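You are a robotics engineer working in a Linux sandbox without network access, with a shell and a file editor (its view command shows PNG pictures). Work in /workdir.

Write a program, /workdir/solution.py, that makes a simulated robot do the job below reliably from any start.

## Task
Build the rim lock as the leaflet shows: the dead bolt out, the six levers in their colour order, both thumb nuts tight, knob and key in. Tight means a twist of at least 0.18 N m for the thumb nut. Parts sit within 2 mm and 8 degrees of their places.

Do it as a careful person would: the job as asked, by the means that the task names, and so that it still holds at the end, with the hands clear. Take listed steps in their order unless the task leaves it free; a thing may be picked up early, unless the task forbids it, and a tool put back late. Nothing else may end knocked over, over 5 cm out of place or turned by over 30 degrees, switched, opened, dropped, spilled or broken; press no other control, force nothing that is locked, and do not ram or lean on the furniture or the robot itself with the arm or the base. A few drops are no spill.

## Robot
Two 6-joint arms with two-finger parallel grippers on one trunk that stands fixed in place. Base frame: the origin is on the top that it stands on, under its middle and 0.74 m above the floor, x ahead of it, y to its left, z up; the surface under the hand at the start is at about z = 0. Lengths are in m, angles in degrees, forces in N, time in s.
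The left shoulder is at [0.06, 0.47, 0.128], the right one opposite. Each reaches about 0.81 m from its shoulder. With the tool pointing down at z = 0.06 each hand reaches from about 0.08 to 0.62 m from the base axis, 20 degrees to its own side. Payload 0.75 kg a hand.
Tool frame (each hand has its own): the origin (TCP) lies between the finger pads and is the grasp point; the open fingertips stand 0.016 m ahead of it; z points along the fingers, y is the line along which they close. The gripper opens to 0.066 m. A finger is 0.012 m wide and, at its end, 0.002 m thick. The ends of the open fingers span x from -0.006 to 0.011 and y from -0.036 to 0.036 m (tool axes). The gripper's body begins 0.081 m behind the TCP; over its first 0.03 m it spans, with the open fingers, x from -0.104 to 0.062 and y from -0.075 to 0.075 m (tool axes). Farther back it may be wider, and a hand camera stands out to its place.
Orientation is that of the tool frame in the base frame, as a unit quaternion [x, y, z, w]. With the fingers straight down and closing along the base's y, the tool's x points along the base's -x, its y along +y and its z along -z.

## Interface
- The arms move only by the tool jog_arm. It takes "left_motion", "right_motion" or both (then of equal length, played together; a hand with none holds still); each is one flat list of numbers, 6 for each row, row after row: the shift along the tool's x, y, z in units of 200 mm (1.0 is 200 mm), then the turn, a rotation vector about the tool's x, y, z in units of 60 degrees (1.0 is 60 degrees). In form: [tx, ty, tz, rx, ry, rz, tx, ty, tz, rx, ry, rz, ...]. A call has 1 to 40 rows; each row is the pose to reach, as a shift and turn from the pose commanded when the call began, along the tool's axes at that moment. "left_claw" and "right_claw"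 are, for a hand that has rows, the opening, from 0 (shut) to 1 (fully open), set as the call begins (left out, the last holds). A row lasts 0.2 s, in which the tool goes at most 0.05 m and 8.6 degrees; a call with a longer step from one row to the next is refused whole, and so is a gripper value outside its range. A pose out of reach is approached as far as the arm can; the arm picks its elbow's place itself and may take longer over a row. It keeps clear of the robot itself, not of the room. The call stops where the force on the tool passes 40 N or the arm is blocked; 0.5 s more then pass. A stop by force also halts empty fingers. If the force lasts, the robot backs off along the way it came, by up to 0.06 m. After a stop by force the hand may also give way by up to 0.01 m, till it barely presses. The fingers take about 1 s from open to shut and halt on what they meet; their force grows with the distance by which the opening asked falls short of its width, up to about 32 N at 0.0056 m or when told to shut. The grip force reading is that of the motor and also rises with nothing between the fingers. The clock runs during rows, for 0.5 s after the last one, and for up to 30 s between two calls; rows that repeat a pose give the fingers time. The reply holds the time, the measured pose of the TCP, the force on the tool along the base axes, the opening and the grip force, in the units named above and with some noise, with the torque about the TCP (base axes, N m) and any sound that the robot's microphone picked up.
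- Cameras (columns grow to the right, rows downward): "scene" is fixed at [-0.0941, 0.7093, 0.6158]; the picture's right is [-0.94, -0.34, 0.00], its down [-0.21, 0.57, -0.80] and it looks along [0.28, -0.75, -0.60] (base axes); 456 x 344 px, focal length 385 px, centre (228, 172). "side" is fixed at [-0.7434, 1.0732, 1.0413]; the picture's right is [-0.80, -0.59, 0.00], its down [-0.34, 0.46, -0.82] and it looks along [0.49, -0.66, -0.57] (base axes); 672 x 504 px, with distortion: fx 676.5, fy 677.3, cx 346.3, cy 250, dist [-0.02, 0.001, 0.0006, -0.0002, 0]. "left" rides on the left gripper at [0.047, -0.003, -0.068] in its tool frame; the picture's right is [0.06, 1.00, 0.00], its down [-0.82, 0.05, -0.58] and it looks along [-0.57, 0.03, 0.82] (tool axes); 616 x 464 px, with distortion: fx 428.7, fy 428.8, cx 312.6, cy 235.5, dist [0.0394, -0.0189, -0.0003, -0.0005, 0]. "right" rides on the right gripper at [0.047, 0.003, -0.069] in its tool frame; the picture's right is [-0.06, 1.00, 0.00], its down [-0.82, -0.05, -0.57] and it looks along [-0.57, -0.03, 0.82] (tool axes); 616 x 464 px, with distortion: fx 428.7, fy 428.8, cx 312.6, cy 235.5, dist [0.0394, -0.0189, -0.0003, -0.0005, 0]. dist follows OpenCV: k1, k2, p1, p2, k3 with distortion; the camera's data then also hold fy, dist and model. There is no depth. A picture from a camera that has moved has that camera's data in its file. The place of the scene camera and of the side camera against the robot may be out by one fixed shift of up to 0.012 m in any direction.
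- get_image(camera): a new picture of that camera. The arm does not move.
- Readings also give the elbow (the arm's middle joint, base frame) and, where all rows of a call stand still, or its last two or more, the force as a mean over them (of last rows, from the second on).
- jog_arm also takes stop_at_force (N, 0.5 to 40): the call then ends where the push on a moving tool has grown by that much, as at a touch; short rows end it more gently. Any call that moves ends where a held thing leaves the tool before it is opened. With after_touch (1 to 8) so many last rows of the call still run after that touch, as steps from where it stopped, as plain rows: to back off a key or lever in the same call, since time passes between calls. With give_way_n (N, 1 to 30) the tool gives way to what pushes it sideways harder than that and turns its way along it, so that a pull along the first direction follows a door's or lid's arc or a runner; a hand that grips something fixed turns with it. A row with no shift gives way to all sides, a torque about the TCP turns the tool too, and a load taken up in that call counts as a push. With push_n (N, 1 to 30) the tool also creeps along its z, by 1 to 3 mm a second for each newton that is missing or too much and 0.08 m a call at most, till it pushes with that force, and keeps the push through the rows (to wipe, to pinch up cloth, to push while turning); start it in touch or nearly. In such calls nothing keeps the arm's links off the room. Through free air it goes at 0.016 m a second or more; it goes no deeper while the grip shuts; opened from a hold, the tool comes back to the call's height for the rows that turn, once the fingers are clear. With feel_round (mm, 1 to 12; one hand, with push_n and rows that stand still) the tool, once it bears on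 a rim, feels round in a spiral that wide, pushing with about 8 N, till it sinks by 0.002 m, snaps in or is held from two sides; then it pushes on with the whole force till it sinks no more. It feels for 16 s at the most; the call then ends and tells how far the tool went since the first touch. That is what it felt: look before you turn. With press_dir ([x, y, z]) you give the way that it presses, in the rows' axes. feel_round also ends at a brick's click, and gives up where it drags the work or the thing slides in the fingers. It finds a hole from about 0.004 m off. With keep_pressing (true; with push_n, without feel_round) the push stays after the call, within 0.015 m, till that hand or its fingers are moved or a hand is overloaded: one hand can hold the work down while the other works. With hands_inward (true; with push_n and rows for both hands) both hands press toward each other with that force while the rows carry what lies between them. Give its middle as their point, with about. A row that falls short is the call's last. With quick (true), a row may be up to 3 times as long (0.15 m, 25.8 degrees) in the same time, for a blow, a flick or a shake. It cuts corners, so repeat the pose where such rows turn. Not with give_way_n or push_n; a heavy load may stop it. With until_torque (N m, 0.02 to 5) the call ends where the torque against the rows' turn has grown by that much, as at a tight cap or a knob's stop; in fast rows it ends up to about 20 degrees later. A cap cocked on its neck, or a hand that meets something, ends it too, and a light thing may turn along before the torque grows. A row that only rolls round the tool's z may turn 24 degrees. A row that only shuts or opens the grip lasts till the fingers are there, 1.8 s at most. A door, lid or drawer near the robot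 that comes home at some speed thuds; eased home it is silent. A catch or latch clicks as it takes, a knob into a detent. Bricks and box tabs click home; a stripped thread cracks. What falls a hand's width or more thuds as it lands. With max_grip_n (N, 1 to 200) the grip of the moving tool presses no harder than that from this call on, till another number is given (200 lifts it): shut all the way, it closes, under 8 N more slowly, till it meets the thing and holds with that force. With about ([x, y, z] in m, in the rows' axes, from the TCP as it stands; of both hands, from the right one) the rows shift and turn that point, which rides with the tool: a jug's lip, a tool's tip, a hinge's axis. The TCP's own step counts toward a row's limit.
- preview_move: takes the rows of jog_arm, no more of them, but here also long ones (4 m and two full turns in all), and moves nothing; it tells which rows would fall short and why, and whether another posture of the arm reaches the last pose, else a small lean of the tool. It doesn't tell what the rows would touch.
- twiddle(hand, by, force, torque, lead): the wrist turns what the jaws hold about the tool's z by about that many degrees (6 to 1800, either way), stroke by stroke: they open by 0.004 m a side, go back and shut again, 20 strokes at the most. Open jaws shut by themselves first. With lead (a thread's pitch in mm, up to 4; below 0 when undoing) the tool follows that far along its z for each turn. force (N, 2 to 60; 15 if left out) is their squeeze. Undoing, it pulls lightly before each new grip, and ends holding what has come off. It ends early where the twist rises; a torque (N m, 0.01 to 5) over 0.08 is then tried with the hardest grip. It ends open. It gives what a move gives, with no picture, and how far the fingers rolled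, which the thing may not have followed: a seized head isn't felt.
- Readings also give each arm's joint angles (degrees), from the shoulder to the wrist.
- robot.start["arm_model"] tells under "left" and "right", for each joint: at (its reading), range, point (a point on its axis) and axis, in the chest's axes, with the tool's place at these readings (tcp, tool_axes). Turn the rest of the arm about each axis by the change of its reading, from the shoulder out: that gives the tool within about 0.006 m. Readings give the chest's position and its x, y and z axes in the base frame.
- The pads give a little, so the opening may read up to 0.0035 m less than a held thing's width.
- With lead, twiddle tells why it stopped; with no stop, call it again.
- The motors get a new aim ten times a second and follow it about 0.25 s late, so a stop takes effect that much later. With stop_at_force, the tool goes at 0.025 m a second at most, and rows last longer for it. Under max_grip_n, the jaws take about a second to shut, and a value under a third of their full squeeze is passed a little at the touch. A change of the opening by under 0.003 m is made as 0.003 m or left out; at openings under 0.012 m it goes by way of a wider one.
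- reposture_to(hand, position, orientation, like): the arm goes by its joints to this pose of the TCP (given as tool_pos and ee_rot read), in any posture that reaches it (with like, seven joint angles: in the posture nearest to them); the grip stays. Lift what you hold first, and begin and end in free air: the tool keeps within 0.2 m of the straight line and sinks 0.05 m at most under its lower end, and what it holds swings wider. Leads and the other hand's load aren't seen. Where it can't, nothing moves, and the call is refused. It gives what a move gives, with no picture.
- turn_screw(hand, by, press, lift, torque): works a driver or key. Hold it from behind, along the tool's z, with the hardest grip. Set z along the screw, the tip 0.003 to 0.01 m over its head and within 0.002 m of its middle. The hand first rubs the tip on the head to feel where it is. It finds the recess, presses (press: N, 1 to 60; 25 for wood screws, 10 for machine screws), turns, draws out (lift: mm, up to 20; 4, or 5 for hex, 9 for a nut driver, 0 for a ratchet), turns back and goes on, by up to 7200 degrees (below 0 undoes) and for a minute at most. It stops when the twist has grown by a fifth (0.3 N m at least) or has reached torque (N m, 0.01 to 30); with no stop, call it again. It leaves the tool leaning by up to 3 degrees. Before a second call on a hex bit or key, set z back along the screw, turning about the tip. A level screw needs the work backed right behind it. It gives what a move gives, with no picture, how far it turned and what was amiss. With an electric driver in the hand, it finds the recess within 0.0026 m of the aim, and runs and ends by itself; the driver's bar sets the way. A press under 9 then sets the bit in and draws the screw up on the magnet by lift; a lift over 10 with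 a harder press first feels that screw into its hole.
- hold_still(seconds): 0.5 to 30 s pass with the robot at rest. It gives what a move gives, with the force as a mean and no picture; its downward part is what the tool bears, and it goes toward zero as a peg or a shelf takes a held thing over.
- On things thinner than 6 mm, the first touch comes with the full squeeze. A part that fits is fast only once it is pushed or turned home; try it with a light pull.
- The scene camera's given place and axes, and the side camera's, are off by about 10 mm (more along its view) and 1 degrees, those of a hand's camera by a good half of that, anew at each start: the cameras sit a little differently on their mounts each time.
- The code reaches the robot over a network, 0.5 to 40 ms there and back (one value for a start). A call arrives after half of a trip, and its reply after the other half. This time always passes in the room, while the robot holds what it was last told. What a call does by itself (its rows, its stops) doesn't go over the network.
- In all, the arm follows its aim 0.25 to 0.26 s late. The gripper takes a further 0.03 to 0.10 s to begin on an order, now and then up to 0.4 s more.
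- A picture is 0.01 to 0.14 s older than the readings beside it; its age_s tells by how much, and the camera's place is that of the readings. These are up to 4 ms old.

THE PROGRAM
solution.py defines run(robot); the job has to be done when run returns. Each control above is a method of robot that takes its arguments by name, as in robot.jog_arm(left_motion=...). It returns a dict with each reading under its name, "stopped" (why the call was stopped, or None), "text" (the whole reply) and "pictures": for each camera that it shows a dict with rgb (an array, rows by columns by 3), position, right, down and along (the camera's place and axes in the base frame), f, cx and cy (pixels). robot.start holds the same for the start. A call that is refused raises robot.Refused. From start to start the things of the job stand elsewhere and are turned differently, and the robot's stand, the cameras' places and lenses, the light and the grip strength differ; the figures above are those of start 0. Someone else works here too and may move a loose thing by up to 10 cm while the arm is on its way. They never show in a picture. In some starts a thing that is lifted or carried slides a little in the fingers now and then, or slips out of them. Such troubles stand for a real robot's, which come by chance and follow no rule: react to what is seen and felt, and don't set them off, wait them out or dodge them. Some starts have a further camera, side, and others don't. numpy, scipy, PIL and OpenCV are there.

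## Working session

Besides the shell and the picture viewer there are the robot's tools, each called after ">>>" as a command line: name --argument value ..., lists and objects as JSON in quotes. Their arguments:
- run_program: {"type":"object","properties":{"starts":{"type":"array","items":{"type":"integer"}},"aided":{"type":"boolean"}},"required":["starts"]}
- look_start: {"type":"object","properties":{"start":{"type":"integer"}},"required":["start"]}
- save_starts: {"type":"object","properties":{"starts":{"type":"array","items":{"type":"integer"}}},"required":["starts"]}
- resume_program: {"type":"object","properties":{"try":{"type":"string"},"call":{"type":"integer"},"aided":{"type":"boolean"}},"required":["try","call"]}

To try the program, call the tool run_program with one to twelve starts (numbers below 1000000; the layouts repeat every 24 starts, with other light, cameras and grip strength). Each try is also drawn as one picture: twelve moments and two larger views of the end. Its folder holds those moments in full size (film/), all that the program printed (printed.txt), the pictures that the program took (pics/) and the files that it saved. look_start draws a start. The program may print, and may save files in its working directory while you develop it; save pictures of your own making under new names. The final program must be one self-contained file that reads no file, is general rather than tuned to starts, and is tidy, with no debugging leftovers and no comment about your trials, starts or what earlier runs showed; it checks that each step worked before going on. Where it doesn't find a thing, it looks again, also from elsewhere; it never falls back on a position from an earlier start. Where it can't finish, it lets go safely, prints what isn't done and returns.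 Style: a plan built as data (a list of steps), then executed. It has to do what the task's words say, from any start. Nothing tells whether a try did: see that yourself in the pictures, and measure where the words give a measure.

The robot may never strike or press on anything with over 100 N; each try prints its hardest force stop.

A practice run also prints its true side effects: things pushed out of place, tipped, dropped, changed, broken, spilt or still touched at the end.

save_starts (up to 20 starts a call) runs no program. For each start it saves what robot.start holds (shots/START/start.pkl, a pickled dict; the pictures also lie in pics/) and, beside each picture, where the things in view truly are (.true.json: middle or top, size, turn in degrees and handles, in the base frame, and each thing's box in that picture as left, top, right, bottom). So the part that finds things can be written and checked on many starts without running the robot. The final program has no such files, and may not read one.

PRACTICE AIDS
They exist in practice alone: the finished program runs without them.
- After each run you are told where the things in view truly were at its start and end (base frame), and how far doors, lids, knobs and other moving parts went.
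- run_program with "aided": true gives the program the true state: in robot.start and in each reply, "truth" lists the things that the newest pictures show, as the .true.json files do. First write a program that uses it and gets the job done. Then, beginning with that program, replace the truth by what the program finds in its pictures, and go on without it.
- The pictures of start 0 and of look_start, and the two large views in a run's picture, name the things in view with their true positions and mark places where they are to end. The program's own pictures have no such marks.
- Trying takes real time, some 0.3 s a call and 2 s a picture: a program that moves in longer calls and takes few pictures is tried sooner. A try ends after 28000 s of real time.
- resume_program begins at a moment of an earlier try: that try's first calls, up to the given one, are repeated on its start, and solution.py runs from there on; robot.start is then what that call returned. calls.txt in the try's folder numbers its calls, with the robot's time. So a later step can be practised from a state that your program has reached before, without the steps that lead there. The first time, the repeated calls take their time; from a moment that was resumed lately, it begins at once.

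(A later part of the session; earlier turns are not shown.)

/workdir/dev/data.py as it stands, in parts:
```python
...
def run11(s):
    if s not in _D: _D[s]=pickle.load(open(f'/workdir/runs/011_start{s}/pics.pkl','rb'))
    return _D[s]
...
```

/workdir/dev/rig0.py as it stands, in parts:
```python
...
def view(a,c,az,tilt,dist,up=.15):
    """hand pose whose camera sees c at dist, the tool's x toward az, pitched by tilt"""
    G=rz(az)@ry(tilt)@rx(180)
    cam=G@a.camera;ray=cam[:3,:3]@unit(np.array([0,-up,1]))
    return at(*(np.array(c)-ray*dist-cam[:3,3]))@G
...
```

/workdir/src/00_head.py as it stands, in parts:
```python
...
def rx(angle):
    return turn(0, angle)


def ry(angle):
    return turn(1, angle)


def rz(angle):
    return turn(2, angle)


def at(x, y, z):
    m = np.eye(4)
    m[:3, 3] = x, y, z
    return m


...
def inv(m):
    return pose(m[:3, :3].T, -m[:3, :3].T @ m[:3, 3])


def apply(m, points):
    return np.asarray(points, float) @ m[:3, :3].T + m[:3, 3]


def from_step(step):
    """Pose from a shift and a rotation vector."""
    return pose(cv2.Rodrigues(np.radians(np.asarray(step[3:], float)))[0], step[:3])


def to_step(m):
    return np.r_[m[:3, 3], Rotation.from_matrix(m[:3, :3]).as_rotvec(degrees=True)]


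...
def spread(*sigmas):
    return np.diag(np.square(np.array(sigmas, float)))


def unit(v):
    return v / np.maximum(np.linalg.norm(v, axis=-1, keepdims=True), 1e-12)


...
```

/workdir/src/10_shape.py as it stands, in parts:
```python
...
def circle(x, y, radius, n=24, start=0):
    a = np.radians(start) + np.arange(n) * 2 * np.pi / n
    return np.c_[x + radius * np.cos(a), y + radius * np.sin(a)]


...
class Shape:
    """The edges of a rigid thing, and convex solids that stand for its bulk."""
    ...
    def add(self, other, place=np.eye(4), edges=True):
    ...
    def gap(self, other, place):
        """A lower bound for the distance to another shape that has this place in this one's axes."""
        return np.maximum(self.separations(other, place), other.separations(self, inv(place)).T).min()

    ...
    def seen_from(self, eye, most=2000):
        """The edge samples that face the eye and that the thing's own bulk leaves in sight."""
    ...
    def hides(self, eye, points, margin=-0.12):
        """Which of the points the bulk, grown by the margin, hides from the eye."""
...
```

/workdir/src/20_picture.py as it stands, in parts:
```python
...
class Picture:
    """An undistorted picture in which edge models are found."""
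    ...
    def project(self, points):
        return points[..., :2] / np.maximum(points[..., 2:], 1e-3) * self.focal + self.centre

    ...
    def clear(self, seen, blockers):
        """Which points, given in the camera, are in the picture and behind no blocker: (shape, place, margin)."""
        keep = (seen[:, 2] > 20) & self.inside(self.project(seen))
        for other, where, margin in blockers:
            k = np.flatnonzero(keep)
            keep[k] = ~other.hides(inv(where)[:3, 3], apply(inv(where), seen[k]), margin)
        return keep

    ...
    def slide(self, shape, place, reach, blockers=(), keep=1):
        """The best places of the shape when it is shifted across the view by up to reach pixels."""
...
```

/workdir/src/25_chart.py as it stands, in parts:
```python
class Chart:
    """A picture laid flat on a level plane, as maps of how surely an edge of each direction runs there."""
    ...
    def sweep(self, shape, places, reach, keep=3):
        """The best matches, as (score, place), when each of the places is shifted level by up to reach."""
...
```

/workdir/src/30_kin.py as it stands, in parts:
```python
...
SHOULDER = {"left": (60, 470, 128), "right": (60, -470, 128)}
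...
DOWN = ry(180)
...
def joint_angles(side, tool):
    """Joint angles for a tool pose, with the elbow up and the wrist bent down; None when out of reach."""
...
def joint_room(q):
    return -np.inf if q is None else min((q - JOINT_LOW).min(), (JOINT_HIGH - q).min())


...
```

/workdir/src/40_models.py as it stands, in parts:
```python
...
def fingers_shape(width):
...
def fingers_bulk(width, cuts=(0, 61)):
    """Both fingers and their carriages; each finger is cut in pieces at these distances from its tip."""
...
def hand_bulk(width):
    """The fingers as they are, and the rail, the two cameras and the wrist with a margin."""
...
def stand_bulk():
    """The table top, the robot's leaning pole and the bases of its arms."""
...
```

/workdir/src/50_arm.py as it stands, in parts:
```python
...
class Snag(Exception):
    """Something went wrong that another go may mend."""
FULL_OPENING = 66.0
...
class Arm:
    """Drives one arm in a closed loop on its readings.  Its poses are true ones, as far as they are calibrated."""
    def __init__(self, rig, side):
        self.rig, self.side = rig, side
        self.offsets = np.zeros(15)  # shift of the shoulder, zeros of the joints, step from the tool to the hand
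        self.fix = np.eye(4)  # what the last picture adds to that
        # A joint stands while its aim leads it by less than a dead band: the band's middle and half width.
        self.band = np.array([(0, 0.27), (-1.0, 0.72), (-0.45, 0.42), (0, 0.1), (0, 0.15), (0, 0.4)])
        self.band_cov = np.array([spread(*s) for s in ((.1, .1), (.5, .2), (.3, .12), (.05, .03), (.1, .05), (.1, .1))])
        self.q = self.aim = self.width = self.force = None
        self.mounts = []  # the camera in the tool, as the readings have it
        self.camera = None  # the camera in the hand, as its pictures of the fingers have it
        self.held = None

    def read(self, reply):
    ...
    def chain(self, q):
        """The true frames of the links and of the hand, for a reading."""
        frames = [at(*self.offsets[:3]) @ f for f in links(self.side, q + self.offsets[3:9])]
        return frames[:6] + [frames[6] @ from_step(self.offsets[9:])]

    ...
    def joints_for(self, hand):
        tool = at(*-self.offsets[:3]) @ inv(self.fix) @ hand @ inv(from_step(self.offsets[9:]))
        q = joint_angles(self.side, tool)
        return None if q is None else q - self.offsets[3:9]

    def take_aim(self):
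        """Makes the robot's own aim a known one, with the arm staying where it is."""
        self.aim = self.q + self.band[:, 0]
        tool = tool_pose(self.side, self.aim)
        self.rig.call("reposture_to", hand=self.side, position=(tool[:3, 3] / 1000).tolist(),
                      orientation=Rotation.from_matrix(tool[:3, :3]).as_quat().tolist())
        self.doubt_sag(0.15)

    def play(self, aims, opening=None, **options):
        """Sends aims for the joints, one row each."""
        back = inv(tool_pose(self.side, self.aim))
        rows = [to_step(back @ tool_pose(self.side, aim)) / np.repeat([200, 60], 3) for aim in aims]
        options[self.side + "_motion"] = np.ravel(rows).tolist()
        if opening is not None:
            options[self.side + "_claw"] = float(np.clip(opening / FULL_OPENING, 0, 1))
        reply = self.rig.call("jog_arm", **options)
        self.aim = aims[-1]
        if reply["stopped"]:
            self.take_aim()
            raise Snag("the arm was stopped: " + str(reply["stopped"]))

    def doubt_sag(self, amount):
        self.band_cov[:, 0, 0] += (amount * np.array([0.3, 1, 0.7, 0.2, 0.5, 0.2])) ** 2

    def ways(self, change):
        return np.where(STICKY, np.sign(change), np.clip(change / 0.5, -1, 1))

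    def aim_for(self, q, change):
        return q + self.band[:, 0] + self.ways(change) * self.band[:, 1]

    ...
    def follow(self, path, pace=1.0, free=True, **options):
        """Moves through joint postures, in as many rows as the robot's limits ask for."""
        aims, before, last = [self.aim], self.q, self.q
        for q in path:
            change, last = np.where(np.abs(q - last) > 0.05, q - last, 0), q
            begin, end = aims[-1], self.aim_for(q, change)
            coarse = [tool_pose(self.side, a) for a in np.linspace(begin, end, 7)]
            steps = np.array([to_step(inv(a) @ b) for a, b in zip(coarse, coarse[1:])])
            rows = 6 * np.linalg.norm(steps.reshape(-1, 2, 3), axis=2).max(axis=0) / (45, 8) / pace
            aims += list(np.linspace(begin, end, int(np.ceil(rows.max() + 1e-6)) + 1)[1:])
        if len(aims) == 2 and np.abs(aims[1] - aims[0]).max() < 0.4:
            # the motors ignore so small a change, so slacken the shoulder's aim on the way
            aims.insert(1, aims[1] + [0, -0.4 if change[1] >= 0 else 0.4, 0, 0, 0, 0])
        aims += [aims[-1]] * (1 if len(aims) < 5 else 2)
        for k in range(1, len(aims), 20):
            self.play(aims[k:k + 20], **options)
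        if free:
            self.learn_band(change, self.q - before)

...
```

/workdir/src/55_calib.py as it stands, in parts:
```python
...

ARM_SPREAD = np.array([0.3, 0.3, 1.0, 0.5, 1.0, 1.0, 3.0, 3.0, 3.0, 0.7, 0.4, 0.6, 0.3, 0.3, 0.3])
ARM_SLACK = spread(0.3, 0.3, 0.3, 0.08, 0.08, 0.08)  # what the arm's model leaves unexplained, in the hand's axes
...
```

```bash
cd /workdir && python3 - <<'E'
p='src/50_arm.py';s=open(p).read()
s=s.replace('''        self.mounts = []  # the camera in the tool, as the readings have it
        self.camera = None  # the camera in the hand, as its pictures of the fingers have it
        self.held = None
''','''        self.camera = self.camera_cov = None  # the camera in the hand, as its pictures of the fingers have it
        self.held = self.in_hand = None
''')
s=s.replace('''        self.aim = aims[-1]
        if reply["stopped"]:
            self.take_aim()
            raise Snag("the arm was stopped: " + str(reply["stopped"]))
''','''        self.aim = aims[-1]
        if reply["stopped"]:
            self.take_aim()
            raise Snag("the arm was stopped: " + str(reply["stopped"]))

    def check_arrival(self):
        if np.abs(self.aim - self.band[:, 0] - self.q).max() > 4:
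            self.take_aim()
            raise Snag("the arm fell short of its aim")
''')
s=s.replace('''            begin, end = aims[-1], self.aim_for(q, change)
''','''            begin, end = aims[-1], self.aim_for(q, change)
''')
open(p,'w').write(s)
p='src/55_calib.py';s=open(p).read()
s=s.replace("[0.3, 0.3, 1.0, 0.5, 1.0, 1.0, 3.0","[0.3, 0.3, 1.0, 1.0, 1.0, 1.0, 3.0")
open(p,'w').write(s)
E
cat > src/52_view.py <<'E'
# ---------------------------------------------------------------- views

class View(Picture):
    """A picture from a hand's camera, with the posture in which it was taken."""

    def __init__(self, shot, arm):
        super().__init__(shot)
        self.arm, self.q, self.fix, self.width = arm, arm.q, arm.fix, round(arm.width, 1)

    @property
    def camera(self):
        return self.fix @ self.arm.chain(self.q)[-1] @ self.arm.camera

    def blockers(self, things, margin=-0.1):
        """The fingers and the things, as far as they are in this picture."""
        found, back = [(fingers_bulk(self.width), inv(self.arm.camera), 1.5)], inv(self.camera)
        for thing in things:
            pixels = self.project(apply(back @ thing.place, thing.shape.hull))
            if np.all(pixels.max(axis=0) > 0) and np.all(pixels.min(axis=0) < self.size):
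                found.append((thing.shape, back @ thing.place, margin))
        return found

    def ground(self, pixels, height=0.0):
        """Where the rays through the pixels meet a level plane."""
        camera = self.camera
        rays = self.rays(pixels) @ camera[:3, :3].T
        return camera[:3, 3] + rays * ((height - camera[2, 3]) / np.minimum(rays[..., 2:], -0.05))

    def locate(self, shape, guess, cov, blockers):
        """The best fit of a shape near a guessed place in the room; its place is given in the camera."""
        prior = inv(self.camera) @ guess
        doubt = np.sqrt(cov.diagonal()[:3].max()) * self.focal[0] / max(np.linalg.norm(prior[:3, 3]), 60)
        starts = [prior]
        if doubt > 2:
            starts += [place for _, place in self.slide(shape, prior, 2 * int(min(1.5 * doubt, 30)), blockers, 3)]
        fits = [self.fit(shape, start, cov, blockers, 6 if doubt < 12 else 12, prior) for start in starts]

        def merit(fit):
            away = to_step(inv(prior) @ fit.place)
            return fit.score - 0.002 * away @ np.linalg.solve(cov, away)
        return max(fits, key=merit)

    def share(self, shape, fit):
        """How much of the shape's near side this picture shows."""
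        return fit.count / max(len(shape.seen_from(inv(fit.place)[:3, 3])[0]), 1)

    def hunt(self, shape, places, reach, cell, cov, blockers, tries=4):
        """The best fit of a shape that lies like one of the places, anywhere within reach of them."""
        centre = np.mean([apply(place, shape.hull).mean(axis=0) for place in places], axis=0)
        size = np.linalg.norm(np.ptp(shape.hull, axis=0)) / 2
        chart = Chart(self, self.camera, centre, reach + 1.2 * size, cell, blockers)
        matches = chart.sweep(shape, places, reach, keep=1)[:tries]
        pixels = 3 * cell * self.focal[0] / np.linalg.norm(centre - chart.eye)
        fits = [self.fit(shape, inv(self.camera) @ place, cov, blockers, max(6, 2 * pixels)) for _, place in matches]
        return max(fits, key=lambda fit: fit.score * min(1, self.share(shape, fit) / 0.6))


E
cat > src/60_rig.py <<'E'
# ---------------------------------------------------------------- the robot in its room

CRUISE = 78  # the hand and its load travel above this height, over all parts
PARK = {"left": at(200, 340, 230) @ DOWN, "right": at(200, -340, 230) @ DOWN}


class Thing:
    def __init__(self, name, shape, place=None):
        self.name, self.shape, self.place = name, shape, place


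def line(start, end, spacing=15):
    """Poses on the straight way from one pose to another, without the first."""
    step = to_step(inv(start) @ end)
    count = int(np.ceil(max(np.linalg.norm(step[:3]) / spacing, np.linalg.norm(step[3:]) / 10, 1e-6)))
    return [start @ from_step(step * (k + 1) / count) for k in range(count)]


def raised(place, height):
    return at(0, 0, height) @ place


class Rig:
    """Both arms with their cameras, what stands round them, and the ways between."""

    def __init__(self, robot):
        self.robot = robot
        self.arms = [Arm(self, side) for side in SHOULDER]
        self.things = [Thing("stand", stand_bulk(), np.eye(4))]
        for arm in self.arms:
            arm.read(robot.start)

    def call(self, name, **arguments):
        try:
            reply = getattr(self.robot, name)(**arguments)
        except self.robot.Refused as refusal:
            raise Snag(f"{name} was refused: {refusal}")
        for arm in self.arms:
            arm.read(reply)
        return reply

    def picture(self, arm):
        return View(self.robot.get_image(camera=arm.side)["pictures"][arm.side], arm)

    def find_camera(self, arm, view):
        """Learns from the fingers in a picture where the camera sits in the hand."""
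        shape = fingers_shape(view.width)
        if arm.camera is None:
            given = inv(view.given) @ arm.hand
            starts = [place for depth in range(-16, 17, 4) for _, place in view.slide(shape, at(0, 0, depth) @ given, 70)]
            fits, cov = [view.fit(shape, start, spread(3, 3, 3, .5, .5, .5), reach=8) for start in starts], 25
            fit, cov = max(fits, key=lambda fit: fit.score), spread(5, 5, 5, .5, .5, .5)
        else:
            cov = arm.camera_cov + spread(.1, .1, .1, .02, .02, .02)
            fit = view.fit(shape, inv(arm.camera), cov, reach=3)
        if fit.score > 0.5:
            arm.camera, arm.camera_cov = inv(fit.place), np.linalg.inv(np.linalg.inv(cov) + fit.info)

    def standing(self, *without):
        """The things whose places are known and that no hand holds."""
        without += tuple(arm.held for arm in self.arms)
        return [thing for thing in self.things if thing.place is not None and thing not in without]

    def room(self, arm, *without):
        """All that this arm must keep clear of, as one shape; the other hand counts as parked."""
        shape = Shape()
        for thing in self.standing(*without):
            shape.add(thing.shape, thing.place, edges=False)
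        return shape.add(hand_bulk(FULL_OPENING), PARK[self.other(arm).side], edges=False)

    def other(self, arm):
        return self.arms[arm is self.arms[0]]

    def route(self, arm, start, goal, room, load):
        """Postures that lead up, across and down from one pose of the hand to another; None if there is no way."""
        def lowest(hand):
            return apply(hand, load.hull)[:, 2].min()

        step = to_step(inv(start) @ goal)
        near = np.linalg.norm((goal - start)[:2, 3]) < 40 and np.linalg.norm(step[3:]) < 25
        floor = min(lowest(start), lowest(goal))
        for level in (floor if near else max(floor, CRUISE)) + np.array([0, 15, 35, 65, 100, 150]):
            over = [raised(end, max(0, level - lowest(end))) for end in (start, goal)]
            up, down = line(start, over[0]), [over[1]] + line(over[1], goal)
            postures = [arm.joints_for(hand) for hand in up + down]
            if min(map(joint_room, postures)) < 1:
                continue
            a, b = postures[len(up) - 1:len(up) + 1]
            count = int(np.abs((b - a) * [2, 2, 2, 1, 1, 0.6]).max() / 5) + 2
            across = [arm.fix @ arm.chain(q)[-1] for q in np.linspace(a, b, count)]
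            if (all(room.gap(load, hand) > 7 and lowest(hand) > level - 12 for hand in across)
                    and all(room.gap(load, hand) > min(0, room.gap(load, start)) - 1 for hand in up[:-1] + down[1:-1])):
                return postures
        return None

    def travel(self, arm, goal, opening=None):
        other = self.other(arm)
        if goal is not PARK[arm.side]:
            self.park(other)
        load = Shape().add(hand_bulk(round(max(arm.width, opening or 0))))
        if arm.held:
            load.add(arm.held.shape, arm.in_hand, edges=False)
        room, arm.fix = self.room(arm), np.eye(4)
        path = self.route(arm, arm.hand, goal, room, load)
        for via in (PARK[arm.side], at(220, SHOULDER[arm.side][1] / 3, 220) @ DOWN):
            if path is None:
                legs = [self.route(arm, a, b, room, load) for a, b in ((arm.hand, via), (via, goal))]
                path = None if None in legs else legs[0] + legs[1]
        if path is None:
            raise Snag("there is no free way for the " + arm.side + " hand")
        arm.follow(path, opening=opening)
        arm.check_arrival()

    def park(self, arm):
        if np.linalg.norm((arm.hand - PARK[arm.side])[:3, 3]) > 40:
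            self.travel(arm, PARK[arm.side])

    def look(self, point, distance, arms=None, azimuths=range(0, 360, 30), pitches=(-10, 15), unlike=()):
        """Takes a picture of a point from a free pose, if it can from a direction unlike those of earlier views."""
        point, options = np.array(point, float), []
        for arm in arms or self.arms:
            room, load = self.room(arm), hand_bulk(FULL_OPENING)
            for azimuth, pitch, extra in itertools.product(azimuths, pitches, (0, 30, 70, 120)):
                hand = rz(azimuth) @ ry(pitch) @ rx(180)
                ray = (hand @ arm.camera)[:3, :3] @ unit(np.array([0, -0.17, 1]))
                eye = point - ray * (distance + extra)
                hand = at(*(eye - (hand @ arm.camera)[:3, 3])) @ hand
                q = arm.joints_for(hand)
                if joint_room(q) > 6 and q[2] > 25:
                    alike = max([ray @ unit(point - view.camera[:3, 3]) for view in unlike], default=0)
                    cost = np.abs(q - arm.q).max() / 200 + extra / 60 + 8 * max(0, alike - 0.6) + abs(q[2] - 100) / 100
                    options.append((cost, arm, hand, eye, room, load))
        for _, arm, hand, eye, room, load in sorted(options, key=lambda option: option[0]):
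            if room.gap(load, hand) > 12 and not room.hides(eye, point[None] + 25 * unit(eye - point))[0]:
                self.travel(arm, hand, None if arm.held else FULL_OPENING)
                return self.picture(arm)
        return None


E
cat > tmp/cov.py <<'E'
exec(open('/workdir/dev/data.py').read())
p=run11(0)['pics'][0];pic=Picture(p);Y=p['Y']
SURVEY=[((170,20),90,-18,310),((170,0),0,5,290),((170,0),190,0,300),((40,150),30,-20,330),((70,290),-20,-22,330),((260,330),160,-20,330),((340,130),150,-20,330),((370,380),120,-20,330)]
xs,ys=np.meshgrid(np.arange(-120,480,4),np.arange(-500,500,4));G=np.stack([xs,ys,0*xs+6],-1).reshape(-1,3).astype(float);N=np.zeros(len(G))
for side,sg in(('left',1),('right',-1)):
    for (x,y),az,pitch,d in SURVEY:
        hand=rz(az*sg)@ry(pitch)@rx(180);ray=(hand@Y)[:3,:3]@unit(np.array([0,-.17,1]));eye=np.array([x,y*sg,0])-ray*d
        hand=at(*(eye-(hand@Y)[:3,3]))@hand;q=joint_angles(side,hand);cam=hand@Y
        S=apply(inv(cam),G);k=pic.clear(S,[(fingers_bulk(66),inv(Y),1.5),(stand_bulk(),inv(cam),0)])&(np.linalg.norm(S,axis=1)<450);N+=k
        if sg>0: print(hand[:3,3],q,stand_bulk().gap(hand_bulk(66),hand))
im=cv2.applyColorMap((np.clip(N,0,5)*50).astype(np.uint8).reshape(xs.shape).T[::-1,::-1],cv2.COLORMAP_JET);im=cv2.resize(im,None,fx=4,fy=4,interpolation=0)
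for s in range(24):
    for f in glob.glob(f'shots/{s}/pics/*.true.json'):
        J=json.load(open(f));J=J['things'] if isinstance(J,dict) else J
        for t in J:
            if t['name'] in('thumb nut','key bush','door knob','knob follower'): cv2.circle(im,(int(500-t['centre'][1]*1000),int(480-t['centre'][0]*1000)),4,(255,255,255),-1)
cv2.imwrite('tmp/a.png',im)
E
python3 tmp/cov.py
```

```text
[163.42  37.6  234.59] [-78.18  33.59  41.03   4.33 122.94  13.61] 99.62033618660388
[267.65   6.11 191.87] [-64.12  34.73  45.64  -4.59 101.78 115.03] 174.78761464011714
[ 87.5  -20.99 208.66] [-86.79  28.43  52.98  -0.    98.6  -96.79] 47.433563685125385
[ 46.34 161.81 254.96] [-102.01   -1.76   89.29   15.3   105.62   50.43] 29.851327177647022
[ 74.75 295.78 255.2 ] [-110.49  -38.18  120.57   22.19   97.24   92.41] 66.35663567494115
[246.88 327.26 254.96] [-33.49 -11.    99.33  -4.9  111.1  -14.47] 156.70391205330037
[326.6  129.58 254.96] [-48.99  32.5   39.33  -8.   126.89 -22.74] 239.0657667146443
[358.19 386.34 254.96] [-23.25   0.5   86.61  12.48 108.73  39.12] 196.0715022145294
```

View /workdir/tmp/a.png

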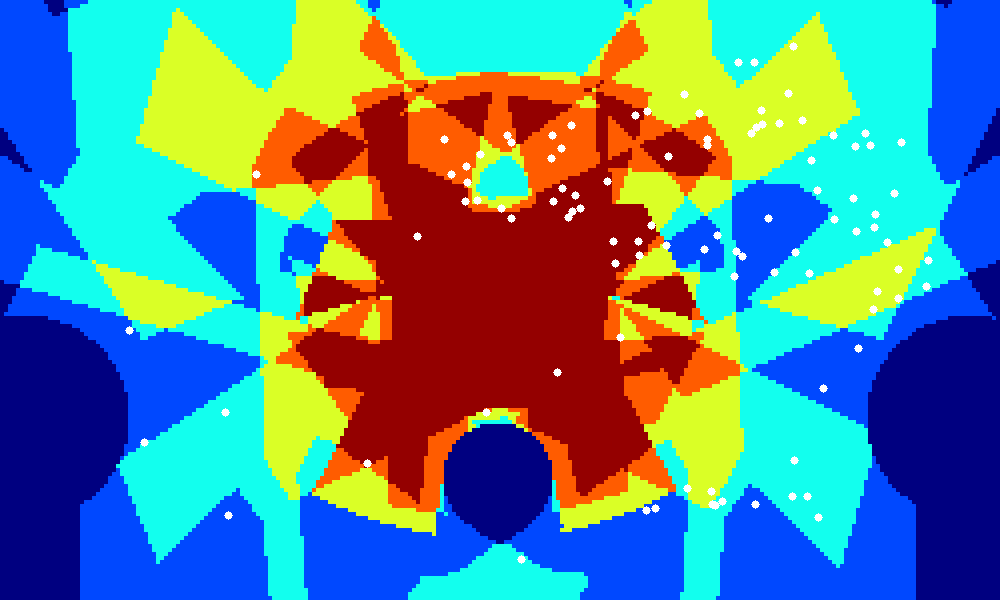

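```bash
cd /workdir; ls; wc -l src/*.py dev/*.py; cat src/00_head.py src/10_shape.py
```

```text
dev
pics
runs
shots
solution.py
src
start0
tmp
   90 src/00_head.py
  132 src/10_shape.py
  130 src/20_picture.py
   52 src/25_chart.py
   48 src/30_kin.py
  177 src/40_models.py
  144 src/50_arm.py
   57 src/52_view.py
   39 src/55_calib.py
  139 src/60_rig.py
   31 dev/base0.py
   17 dev/cal0.py
   75 dev/data.py
   44 dev/explore.py
   44 dev/kin.py
   90 dev/lib.py
   78 dev/rig0.py
   31 dev/x_calib.py
   38 dev/x_ctl.py
   37 dev/x_ctl2.py
   36 dev/x_ctl3.py
   27 dev/x_fric.py
   36 dev/x_parts.py
 1592 total
"""Builds the rim lock as its leaflet shows.  Lengths are in mm and angles in degrees."""
import functools
import itertools

import cv2
import numpy as np
from scipy.optimize import least_squares
from scipy.spatial import ConvexHull
from scipy.spatial.transform import Rotation


# ---------------------------------------------------------------- poses

def turn(axis, angle):
    c, s = np.cos(np.radians(angle)), np.sin(np.radians(angle))
    i, j = (axis + 1) % 3, (axis + 2) % 3
    m = np.eye(4)
    m[i, i], m[i, j], m[j, i], m[j, j] = c, -s, s, c
    return m


def rx(angle):
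    return turn(0, angle)


def ry(angle):
    return turn(1, angle)


def rz(angle):
    return turn(2, angle)


def at(x, y, z):
    m = np.eye(4)
    m[:3, 3] = x, y, z
    return m


def pose(rotation, position):
    m = at(*position)
    m[:3, :3] = rotation[:3, :3]
    return m


def inv(m):
    return pose(m[:3, :3].T, -m[:3, :3].T @ m[:3, 3])


def apply(m, points):
    return np.asarray(points, float) @ m[:3, :3].T + m[:3, 3]


def from_step(step):
    """Pose from a shift and a rotation vector."""
    return pose(cv2.Rodrigues(np.radians(np.asarray(step[3:], float)))[0], step[:3])


def to_step(m):
    return np.r_[m[:3, 3], Rotation.from_matrix(m[:3, :3]).as_rotvec(degrees=True)]


def carry(m):
    """Matrix that takes a small step in a thing's axes to the axes in which it has the pose m."""
    a = np.zeros((6, 6))
    a[:3, :3] = a[3:, 3:] = m[:3, :3]
    a[:3, 3:] = np.radians(np.cross(m[:3, 3], m[:3, :3].T).T)
    return a


def spread(*sigmas):
    return np.diag(np.square(np.array(sigmas, float)))


def unit(v):
    return v / np.maximum(np.linalg.norm(v, axis=-1, keepdims=True), 1e-12)


def heading(m):
    return np.degrees(np.arctan2(m[1, 0], m[0, 0]))


def lean(m):
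    return np.degrees(np.arccos(np.clip(m[2, 2], -1, 1)))


def wrap(angle, period=360):
    return (angle + period / 2) % period - period / 2


# ---------------------------------------------------------------- edge models

def circle(x, y, radius, n=24, start=0):
    a = np.radians(start) + np.arange(n) * 2 * np.pi / n
    return np.c_[x + radius * np.cos(a), y + radius * np.sin(a)]


def rectangle(x0, x1, y0, y1, radius=0):
    if not radius:
        return np.array([(x1, y1), (x0, y1), (x0, y0), (x1, y0)], float)
    centres = rectangle(x0 + radius, x1 - radius, y0 + radius, y1 - radius)
    return np.vstack([circle(*c, radius, 16, 90 * k)[:5] for k, c in enumerate(centres)])


class Shape:
    """The edges of a rigid thing, and convex solids that stand for its bulk."""

    def __init__(self):
        self.edges = np.zeros((0, 5, 3))  # two ends, the normals of two faces, (is sharp, 0, 0)
        self.corners = []
        self._solids = self._samples = self._packed = None

    def loft(self, rings, hole=False, solid=True, place=np.eye(4)):
        """A skin over counter-clockwise rings of equally many points, from the bottom up."""
        rings = apply(place, rings)
        ahead = np.roll(rings, -1, axis=1)
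        side = unit(np.cross(ahead[1:] - rings[:-1], rings[1:] - ahead[:-1])) * (-1 if hole else 1)
        cap = np.broadcast_to(place[:3, 2], side[:1].shape)
        faces = np.concatenate([-cap, side, cap])
        for a, b, m, n in ((rings, ahead, faces[:-1], faces[1:]),
                           (rings[:-1], rings[1:], side, np.roll(side, 1, axis=1))):
            sharp = (np.sum(m * n, axis=-1, keepdims=True) < 0.85) * np.array([1., 0, 0])
            self.edges = np.vstack([self.edges, np.stack([a, b, m, n, sharp], axis=2).reshape(-1, 5, 3)])
        if solid and not hole:
            self.corners.append(rings.reshape(-1, 3))
        return self

    def prism(self, outline, z0, z1, **how):
        return self.loft([np.c_[outline, np.full(len(outline), z)] for z in (z0, z1)], **how)

    def box(self, x0, x1, y0, y1, z0, z1, **how):
        return self.prism(rectangle(x0, x1, y0, y1), z0, z1, **how)

    def lathe(self, x, y, profile, **how):
        return self.loft([np.c_[circle(x, y, r), np.full(24, z)] for r, z in profile], **how)

    def rod(self, x, y, radius, z0, z1, **how):
        return self.lathe(x, y, [(radius, z0), (radius, z1)], **how)

    def mark(self, points, normal=(0, 0, 1)):
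        """An open line drawn on a face."""
        rows = [[a, b, normal, normal, (1, 0, 0)] for a, b in zip(points, points[1:])]
        self.edges = np.vstack([self.edges, np.array(rows, float)])
        return self

    def bulk(self, x0, x1, y0, y1, z0, z1):
        self.corners.append(np.array(list(itertools.product((x0, x1), (y0, y1), (z0, z1))), float))
        return self

    def add(self, other, place=np.eye(4), edges=True):
        if edges:
            moved = other.edges.copy()
            moved[:, :2] = apply(place, moved[:, :2])
            moved[:, 2:4] = moved[:, 2:4] @ place[:3, :3].T
            self.edges = np.vstack([self.edges, moved])
        self.corners += [apply(place, c) for c in other.corners]
        return self

    @property
    def solids(self):
        if self._solids is None:
            self._solids = [np.unique(ConvexHull(c).equations.round(5), axis=0) for c in self.corners]
        return self._solids

    @property
    def hull(self):
        return np.vstack(self.corners)

    def separations(self, other, place):
        """How far each solid of another shape, at this place, lies outside the best face of each of these."""
        for shape in (self, other):
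            if shape._packed is None:
                shape._packed = [(np.vstack(rows), np.cumsum([0] + [len(r) for r in rows[:-1]]))
                                 for rows in (shape.solids, shape.corners)]
        (planes, solids), (corners, others) = self._packed[0], other._packed[1]
        outside = planes[:, :3] @ apply(place, corners).T + planes[:, 3:]
        return np.maximum.reduceat(np.minimum.reduceat(outside, others, axis=1), solids, axis=0)

    def gap(self, other, place):
        """A lower bound for the distance to another shape that has this place in this one's axes."""
        return np.maximum(self.separations(other, place), other.separations(self, inv(place)).T).min()

    @property
    def samples(self):
        """Points about a millimetre apart on the edges: the edge of each, and how far along it."""
        if self._samples is None:
            length = np.linalg.norm(self.edges[:, 1] - self.edges[:, 0], axis=1)
            counts = np.ceil(length / np.clip(length / 30, 1.0, 4.0)).astype(int) * (length > 0.05)
            index = np.repeat(np.arange(len(counts)), counts)
            self._samples = index, np.concatenate([(np.arange(n) + 0.5) / max(n, 1) for n in counts])
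        return self._samples

    def points(self, index, along):
        return self.edges[index, 0] + along[:, None] * (self.edges[index, 1] - self.edges[index, 0])

    def seen_from(self, eye, most=2000):
        """The edge samples that face the eye and that the thing's own bulk leaves in sight."""
        index, along = self.samples
        points, edges = self.points(index, along), self.edges[index]
        toward = unit(eye - points)
        facing = np.einsum("nkj,nj->nk", edges[:, 2:4], toward)
        keep = np.where(edges[:, 4, 0] > 0, facing.max(axis=1) > 0.06, facing[:, 0] * facing[:, 1] < 0)
        keep = np.flatnonzero(keep & (np.abs(np.sum(unit(edges[:, 1] - edges[:, 0]) * toward, axis=1)) < 0.98))
        keep = keep[np.linspace(0, len(keep) - 1, min(len(keep), most)).astype(int)]
        keep = keep[~self.hides(eye, points[keep])]
        return index[keep], along[keep]

    def hides(self, eye, points, margin=-0.12):
        """Which of the points the bulk, grown by the margin, hides from the eye."""
        hidden = np.zeros(len(points), bool)
        for planes in self.solids:
            a = planes[:, :3] @ eye + planes[:, 3] - margin
            b = points @ planes[:, :3].T + planes[:, 3] - margin
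            near = ~((a > 0) & (b > 0)).any(axis=1)
            b = b[near]
            t = a / np.where(a == b, 1e-9, a - b)
            enter = np.where((a > 0) & (b <= 0), t, 0).max(axis=1)
            leave = np.where((a <= 0) & (b > 0), t, 1).min(axis=1)
            hidden[near] |= enter < leave
        return hidden
```

```bash
cd /workdir; cat src/20_picture.py src/25_chart.py src/30_kin.py
```

```text
# ---------------------------------------------------------------- pictures

class Fit:
    """A pose in the camera, what the picture alone says about it, and how well the edges matched."""

    def __init__(self, place, info=np.zeros((6, 6)), pull=np.zeros(6), score=0.0, count=0):
        self.place, self.info, self.pull, self.score, self.count = place, info, pull, score, count


class Picture:
    """An undistorted picture in which edge models are found."""

    def __init__(self, shot):
        self.focal = np.array([shot["f"], shot.get("fy", shot["f"])])
        self.centre = np.array([shot["cx"], shot["cy"]])
        self.size = shot["rgb"].shape[1::-1]
        lens = np.array([[self.focal[0], 0, self.centre[0]], [0, self.focal[1], self.centre[1]], [0, 0, 1]])
        maps = cv2.initUndistortRectifyMap(lens, np.array(shot.get("dist", np.zeros(5)), float), None, lens,
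                                           self.size, cv2.CV_32FC1)
        raw = cv2.remap(shot["rgb"].astype(np.float32), *maps, cv2.INTER_CUBIC, borderMode=cv2.BORDER_REPLICATE)
        self.rgb = cv2.GaussianBlur(np.clip(raw, 0, 255), (0, 0), 0.8)
        self.slopes = [cv2.Scharr(self.rgb, cv2.CV_32F, *d) / 32 for d in ((1, 0), (0, 1))]
        level = cv2.GaussianBlur(self.rgb.mean(axis=2), (0, 0), 2)
        self.grain = float(np.percentile(np.linalg.norm(self.slopes[0], axis=2), 35))
        self.faint = (0.5 + 1.6 * self.grain + 0.02 * level).astype(np.float32)
        axes = np.c_[shot["right"], shot["down"], shot["along"]]
        self.given = pose(Rotation.from_matrix(axes).as_matrix(), np.array(shot["position"]) * 1000)

    def project(self, points):
        return points[..., :2] / np.maximum(points[..., 2:], 1e-3) * self.focal + self.centre

    def rays(self, pixels):
        flat = (np.asarray(pixels, float) - self.centre) / self.focal
        return np.concatenate([flat, np.ones_like(flat[..., :1])], axis=-1)

    def inside(self, pixels, border=4):
        return np.all((pixels > border) & (pixels < np.array(self.size) - 1 - border), axis=-1)

    @staticmethod
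    def read(layer, pixels):
        pixels = pixels.astype(np.float32)
        return cv2.remap(layer, pixels[..., 0], pixels[..., 1], cv2.INTER_LINEAR, borderMode=cv2.BORDER_REPLICATE)

    def clear(self, seen, blockers):
        """Which points, given in the camera, are in the picture and behind no blocker: (shape, place, margin)."""
        keep = (seen[:, 2] > 20) & self.inside(self.project(seen))
        for other, where, margin in blockers:
            k = np.flatnonzero(keep)
            keep[k] = ~other.hides(inv(where)[:3, 3], apply(inv(where), seen[k]), margin)
        return keep

    def visible(self, shape, place, blockers=()):
        index, along = shape.seen_from(inv(place)[:3, 3])
        keep = self.clear(apply(place, shape.points(index, along)), blockers)
        return index[keep], along[keep]

    def outline(self, shape, place, index, along):
        """Pixels of edge samples, and the edges' normals there."""
        points = shape.points(index, along)
        pixels = self.project(apply(place, points))
        ahead = self.project(apply(place, points + 0.1 * unit(shape.edges[index, 1] - shape.edges[index, 0])))
        return points, pixels, unit(ahead - pixels)[:, ::-1] * [1, -1]

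    def across(self, pixels, normals):
        """Slope across edges with these normals, and how sure it is (0 to 1) that one runs there."""
        gx, gy = (self.read(s, pixels) for s in self.slopes)
        nx, ny = normals[:, None, :1], normals[:, None, 1:]
        slope = np.linalg.norm(gx * nx + gy * ny, axis=-1)
        clean = np.maximum(slope - 1.2 * np.linalg.norm(gy * nx - gx * ny, axis=-1), 0) ** 2
        return slope, clean / (clean + self.read(self.faint, pixels) ** 2)

    def edges_near(self, pixels, normals, reach):
        """For each sample the offsets of the edges found along its normal, and their weights."""
        offsets = np.arange(-int(reach) - 1, int(reach) + 2, dtype=float)
        slope, sure = self.across(pixels[:, None] + offsets[None, :, None] * normals[:, None], normals)
        a, b, c = slope[:, :-2], slope[:, 1:-1], slope[:, 2:]
        peak = (b > a) & (b >= c)
        fine = np.where(peak, 0.5 * (a - c) / np.minimum(a - 2 * b + c, -1e-6), 0)
        return offsets[1:-1] + fine, peak * sure[:, 1:-1]

    def rates(self, place, points, normals):
        """How many pixels each sample moves along its normal for a step of the shape in its own axes."""
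        seen = apply(place, points)
        scaled = normals * self.focal / seen[:, 2:]
        g = np.c_[scaled, -np.sum(scaled * seen[:, :2], axis=1) / seen[:, 2]] @ place[:3, :3]
        return np.c_[g, np.radians(np.cross(points, g))]

    def fit(self, shape, start, cov, blockers=(), reach=6.0, prior=None):
        """Pulls the shape onto the edges within reach pixels, held to the prior pose by cov."""
        stiff, prior = np.linalg.inv(cov), start if prior is None else prior
        place, index = start, None
        for width in [w for w in (16, 9, 5, 2.5) if w < reach] + [1.4, 0.8]:
            if index is None or width > 2:
                index, along = self.visible(shape, place, blockers)
            if len(index) < 8:
                return Fit(start)
            points, pixels, normals = self.outline(shape, place, index, along)
            offsets, sure = self.edges_near(pixels, normals, 2.5 * width + 1)
            rates, rows = self.rates(place, points, normals), np.arange(len(index))
            # the samples of one edge err together, and so count for less than their number
            share = 1 / (0.25 + 0.03 * np.bincount(index)[index]) / max(1.0, (width / 2) ** 2)
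            away, step = to_step(inv(prior) @ place), np.zeros(6)
            for _ in range(5):
                miss = offsets - (rates @ step)[:, None]
                weights = sure / (1 + (miss / width) ** 2) ** 2
                best = weights.argmax(axis=1)
                w = weights[rows, best] * share
                info = rates.T @ (rates * w[:, None])
                step = np.linalg.solve(info + stiff, rates.T @ (w * offsets[rows, best]) - stiff @ away)
            place = place @ from_step(step)
        miss = offsets[rows, best] - rates @ step
        score = np.mean(sure[rows, best] * np.exp(-0.5 * (miss / 0.9) ** 2))
        return Fit(place, info, rates.T @ (w * miss), float(score), len(index))

    def slide(self, shape, place, reach, blockers=(), keep=1):
        """The best places of the shape when it is shifted across the view by up to reach pixels."""
        index, along = self.visible(shape, place, blockers)
        if len(index) < 8:
            return []
        pick = np.linspace(0, len(index) - 1, min(len(index), 260)).astype(int)
        points, pixels, normals = self.outline(shape, place, index[pick], along[pick])
        steps = np.arange(-reach, reach + 1, 2.0)
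        shifts = np.stack(np.meshgrid(steps, steps), axis=-1).reshape(-1, 2)
        score = self.across(pixels[:, None] + shifts[None], normals)[1].mean(axis=0).reshape(len(steps), -1)
        peaks = np.flatnonzero(score >= cv2.dilate(score, np.ones((5, 5), np.uint8)))
        depth = apply(place, points)[:, 2].mean()
        return [(score.flat[k], at(*(shifts[k] / self.focal * depth), 0) @ place)
                for k in peaks[np.argsort(-score.flat[peaks])[:keep]]]


class Chart:
    """A picture laid flat on a level plane, as maps of how surely an edge of each direction runs there."""

    DIRECTIONS = 12

    def __init__(self, picture, camera, centre, reach, cell, blockers=()):
        self.eye, self.centre, self.cell = camera[:3, 3], np.array(centre, float), cell
        self.half = int(np.ceil(reach / cell))
        steps = np.arange(-self.half, self.half + 1) * cell
        grid = self.centre + np.stack([*np.meshgrid(steps, steps), np.zeros((len(steps),) * 2)], axis=-1)
        seen = apply(inv(camera), grid)
        blur = 0.5 * cell * picture.focal[0] / np.linalg.norm(self.centre - self.eye)
        source = cv2.GaussianBlur(picture.rgb, (0, 0), blur) if blur > 0.7 else picture.rgb
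        self.rgb = picture.read(source, picture.project(seen))
        coarse = seen[::3, ::3]
        valid = picture.clear(coarse.reshape(-1, 3), blockers).reshape(coarse.shape[:2]).astype(np.uint8)
        self.valid = cv2.resize(cv2.erode(valid, None), grid.shape[:2], interpolation=cv2.INTER_NEAREST) > 0
        gx, gy = (cv2.Scharr(self.rgb, cv2.CV_32F, *d) / 32 for d in ((1, 0), (0, 1)))
        faint = 0.6 + 1.6 * picture.grain / max(1.0, blur) + 0.025 * self.rgb.mean(axis=2)
        angles = np.arange(self.DIRECTIONS) * np.pi / self.DIRECTIONS
        slopes = np.array([np.linalg.norm(gx * np.cos(a) + gy * np.sin(a), axis=2) for a in angles], np.float32)
        clean = np.maximum(slopes - 1.3 * np.roll(slopes, self.DIRECTIONS // 2, axis=0), 0) ** 2
        self.maps = []
        for sure in clean / (clean + faint ** 2) * self.valid:
            sure = cv2.GaussianBlur(cv2.dilate(sure, np.ones((2, 2), np.uint8), anchor=(0, 0)), (0, 0), 0.7)
            sure = cv2.warpAffine(sure, np.float32([[1, 0, 0.5], [0, 1, 0.5]]), sure.shape)
            self.maps.append(np.where(self.valid, sure - 0.7 * cv2.GaussianBlur(sure, (0, 0), 6), 0.1))

    def flatten(self, points):
        """Where points in the room show on the chart, in cells."""
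        rays = points - self.eye
        flat = self.eye + rays * ((self.centre[2] - self.eye[2]) / rays[:, 2:])
        return (flat - self.centre)[:, :2] / self.cell + self.half

    def sweep(self, shape, places, reach, keep=3):
        """The best matches, as (score, place), when each of the places is shifted level by up to reach."""
        n, found = int(np.ceil(reach / self.cell)), []
        maps = np.pad(np.array(self.maps, np.float32), ((0, 0), (n, n), (n, n)), constant_values=0.1)
        for place in places:
            index, along = shape.seen_from(apply(inv(place), self.eye), most=160)
            cells = self.flatten(apply(place, shape.points(index, along)))
            ahead = self.flatten(apply(place, shape.points(index, along + 0.01))) - cells
            bins = np.round(np.arctan2(ahead[:, 0], -ahead[:, 1]) / np.pi * self.DIRECTIONS).astype(int)
            score = np.zeros((2 * n + 1, 2 * n + 1), np.float32)
            for (x, y), k in zip(np.clip(np.round(cells).astype(int), 0, 2 * self.half), bins % self.DIRECTIONS):
                score += maps[k, y:y + 2 * n + 1, x:x + 2 * n + 1]
            peaks = np.argwhere(score >= cv2.dilate(score, np.ones((7, 7), np.uint8)))
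            for y, x in peaks[np.argsort(-score[tuple(peaks.T)])[:keep]]:
                found.append((score[y, x] / max(len(index), 1), at((x - n) * self.cell, (y - n) * self.cell, 0) @ place))
        return sorted(found, key=lambda match: -match[0])


# ---------------------------------------------------------------- arm geometry

SHOULDER = {"left": (60, 470, 128), "right": (60, -470, 128)}
JOINT_SIGN = {"left": np.array([-1, 1, 1, -1, 1, -1]), "right": np.ones(6)}
JOINT_LOW = np.array([-175, -104, 2, -175, -105, -175])
JOINT_HIGH = np.array([175, 70, 178, 175, 126, 175])
ELBOW_OFFSET, UPPER_ARM, FOREARM, HAND = 59.5, 300.0, 300.0, 199.7
DOWN = ry(180)


def links(side, q):
    """The frame behind each joint, and last the tool's."""
    frames = [at(*SHOULDER[side]) @ rz(q[0])]
    for step in (ry(q[1]), at(ELBOW_OFFSET, 0, UPPER_ARM) @ ry(q[2]), at(0, 0, FOREARM) @ rz(q[3]),
                 ry(q[4]), rz(q[5]), at(0, 0, HAND)):
        frames.append(frames[-1] @ step)
    return frames


def tool_pose(side, q):
    return links(side, q)[-1]


def joint_angles(side, tool):
    """Joint angles for a tool pose, with the elbow up and the wrist bent down; None when out of reach."""
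    wrist = tool[:3, 3] - HAND * tool[:3, 2] - SHOULDER[side]
    upper = np.hypot(ELBOW_OFFSET, UPPER_ARM)
    cosine = (wrist @ wrist - upper ** 2 - FOREARM ** 2) / (2 * upper * FOREARM)
    if abs(cosine) > 1:
        return None
    bend, offset = np.arccos(cosine), np.arctan2(ELBOW_OFFSET, UPPER_ARM)
    rise = np.arctan2(np.hypot(*wrist[:2]), wrist[2]) - np.arctan2(FOREARM * np.sin(bend), upper + FOREARM * cosine)
    q = np.degrees([np.arctan2(wrist[1], wrist[0]), rise - offset, bend + offset])
    w = (rz(q[0]) @ ry(q[1] + q[2]))[:3, :3].T @ tool[:3, :3]
    return np.r_[q, np.degrees([np.arctan2(w[1, 2], w[0, 2]), np.arccos(np.clip(w[2, 2], -1, 1)),
                                np.arctan2(w[2, 1], -w[2, 0])])]


def joint_room(q):
    return -np.inf if q is None else min((q - JOINT_LOW).min(), (JOINT_HIGH - q).min())


def joint_rates(frames, place):
    """The step of a thing that rides on the tool, in its own axes, for a degree of each joint."""
    back = inv(place)
    return np.array([carry(back @ f)[:, 3 + axis] for f, axis in zip(frames, (2, 1, 1, 2, 1, 2))]).T
```

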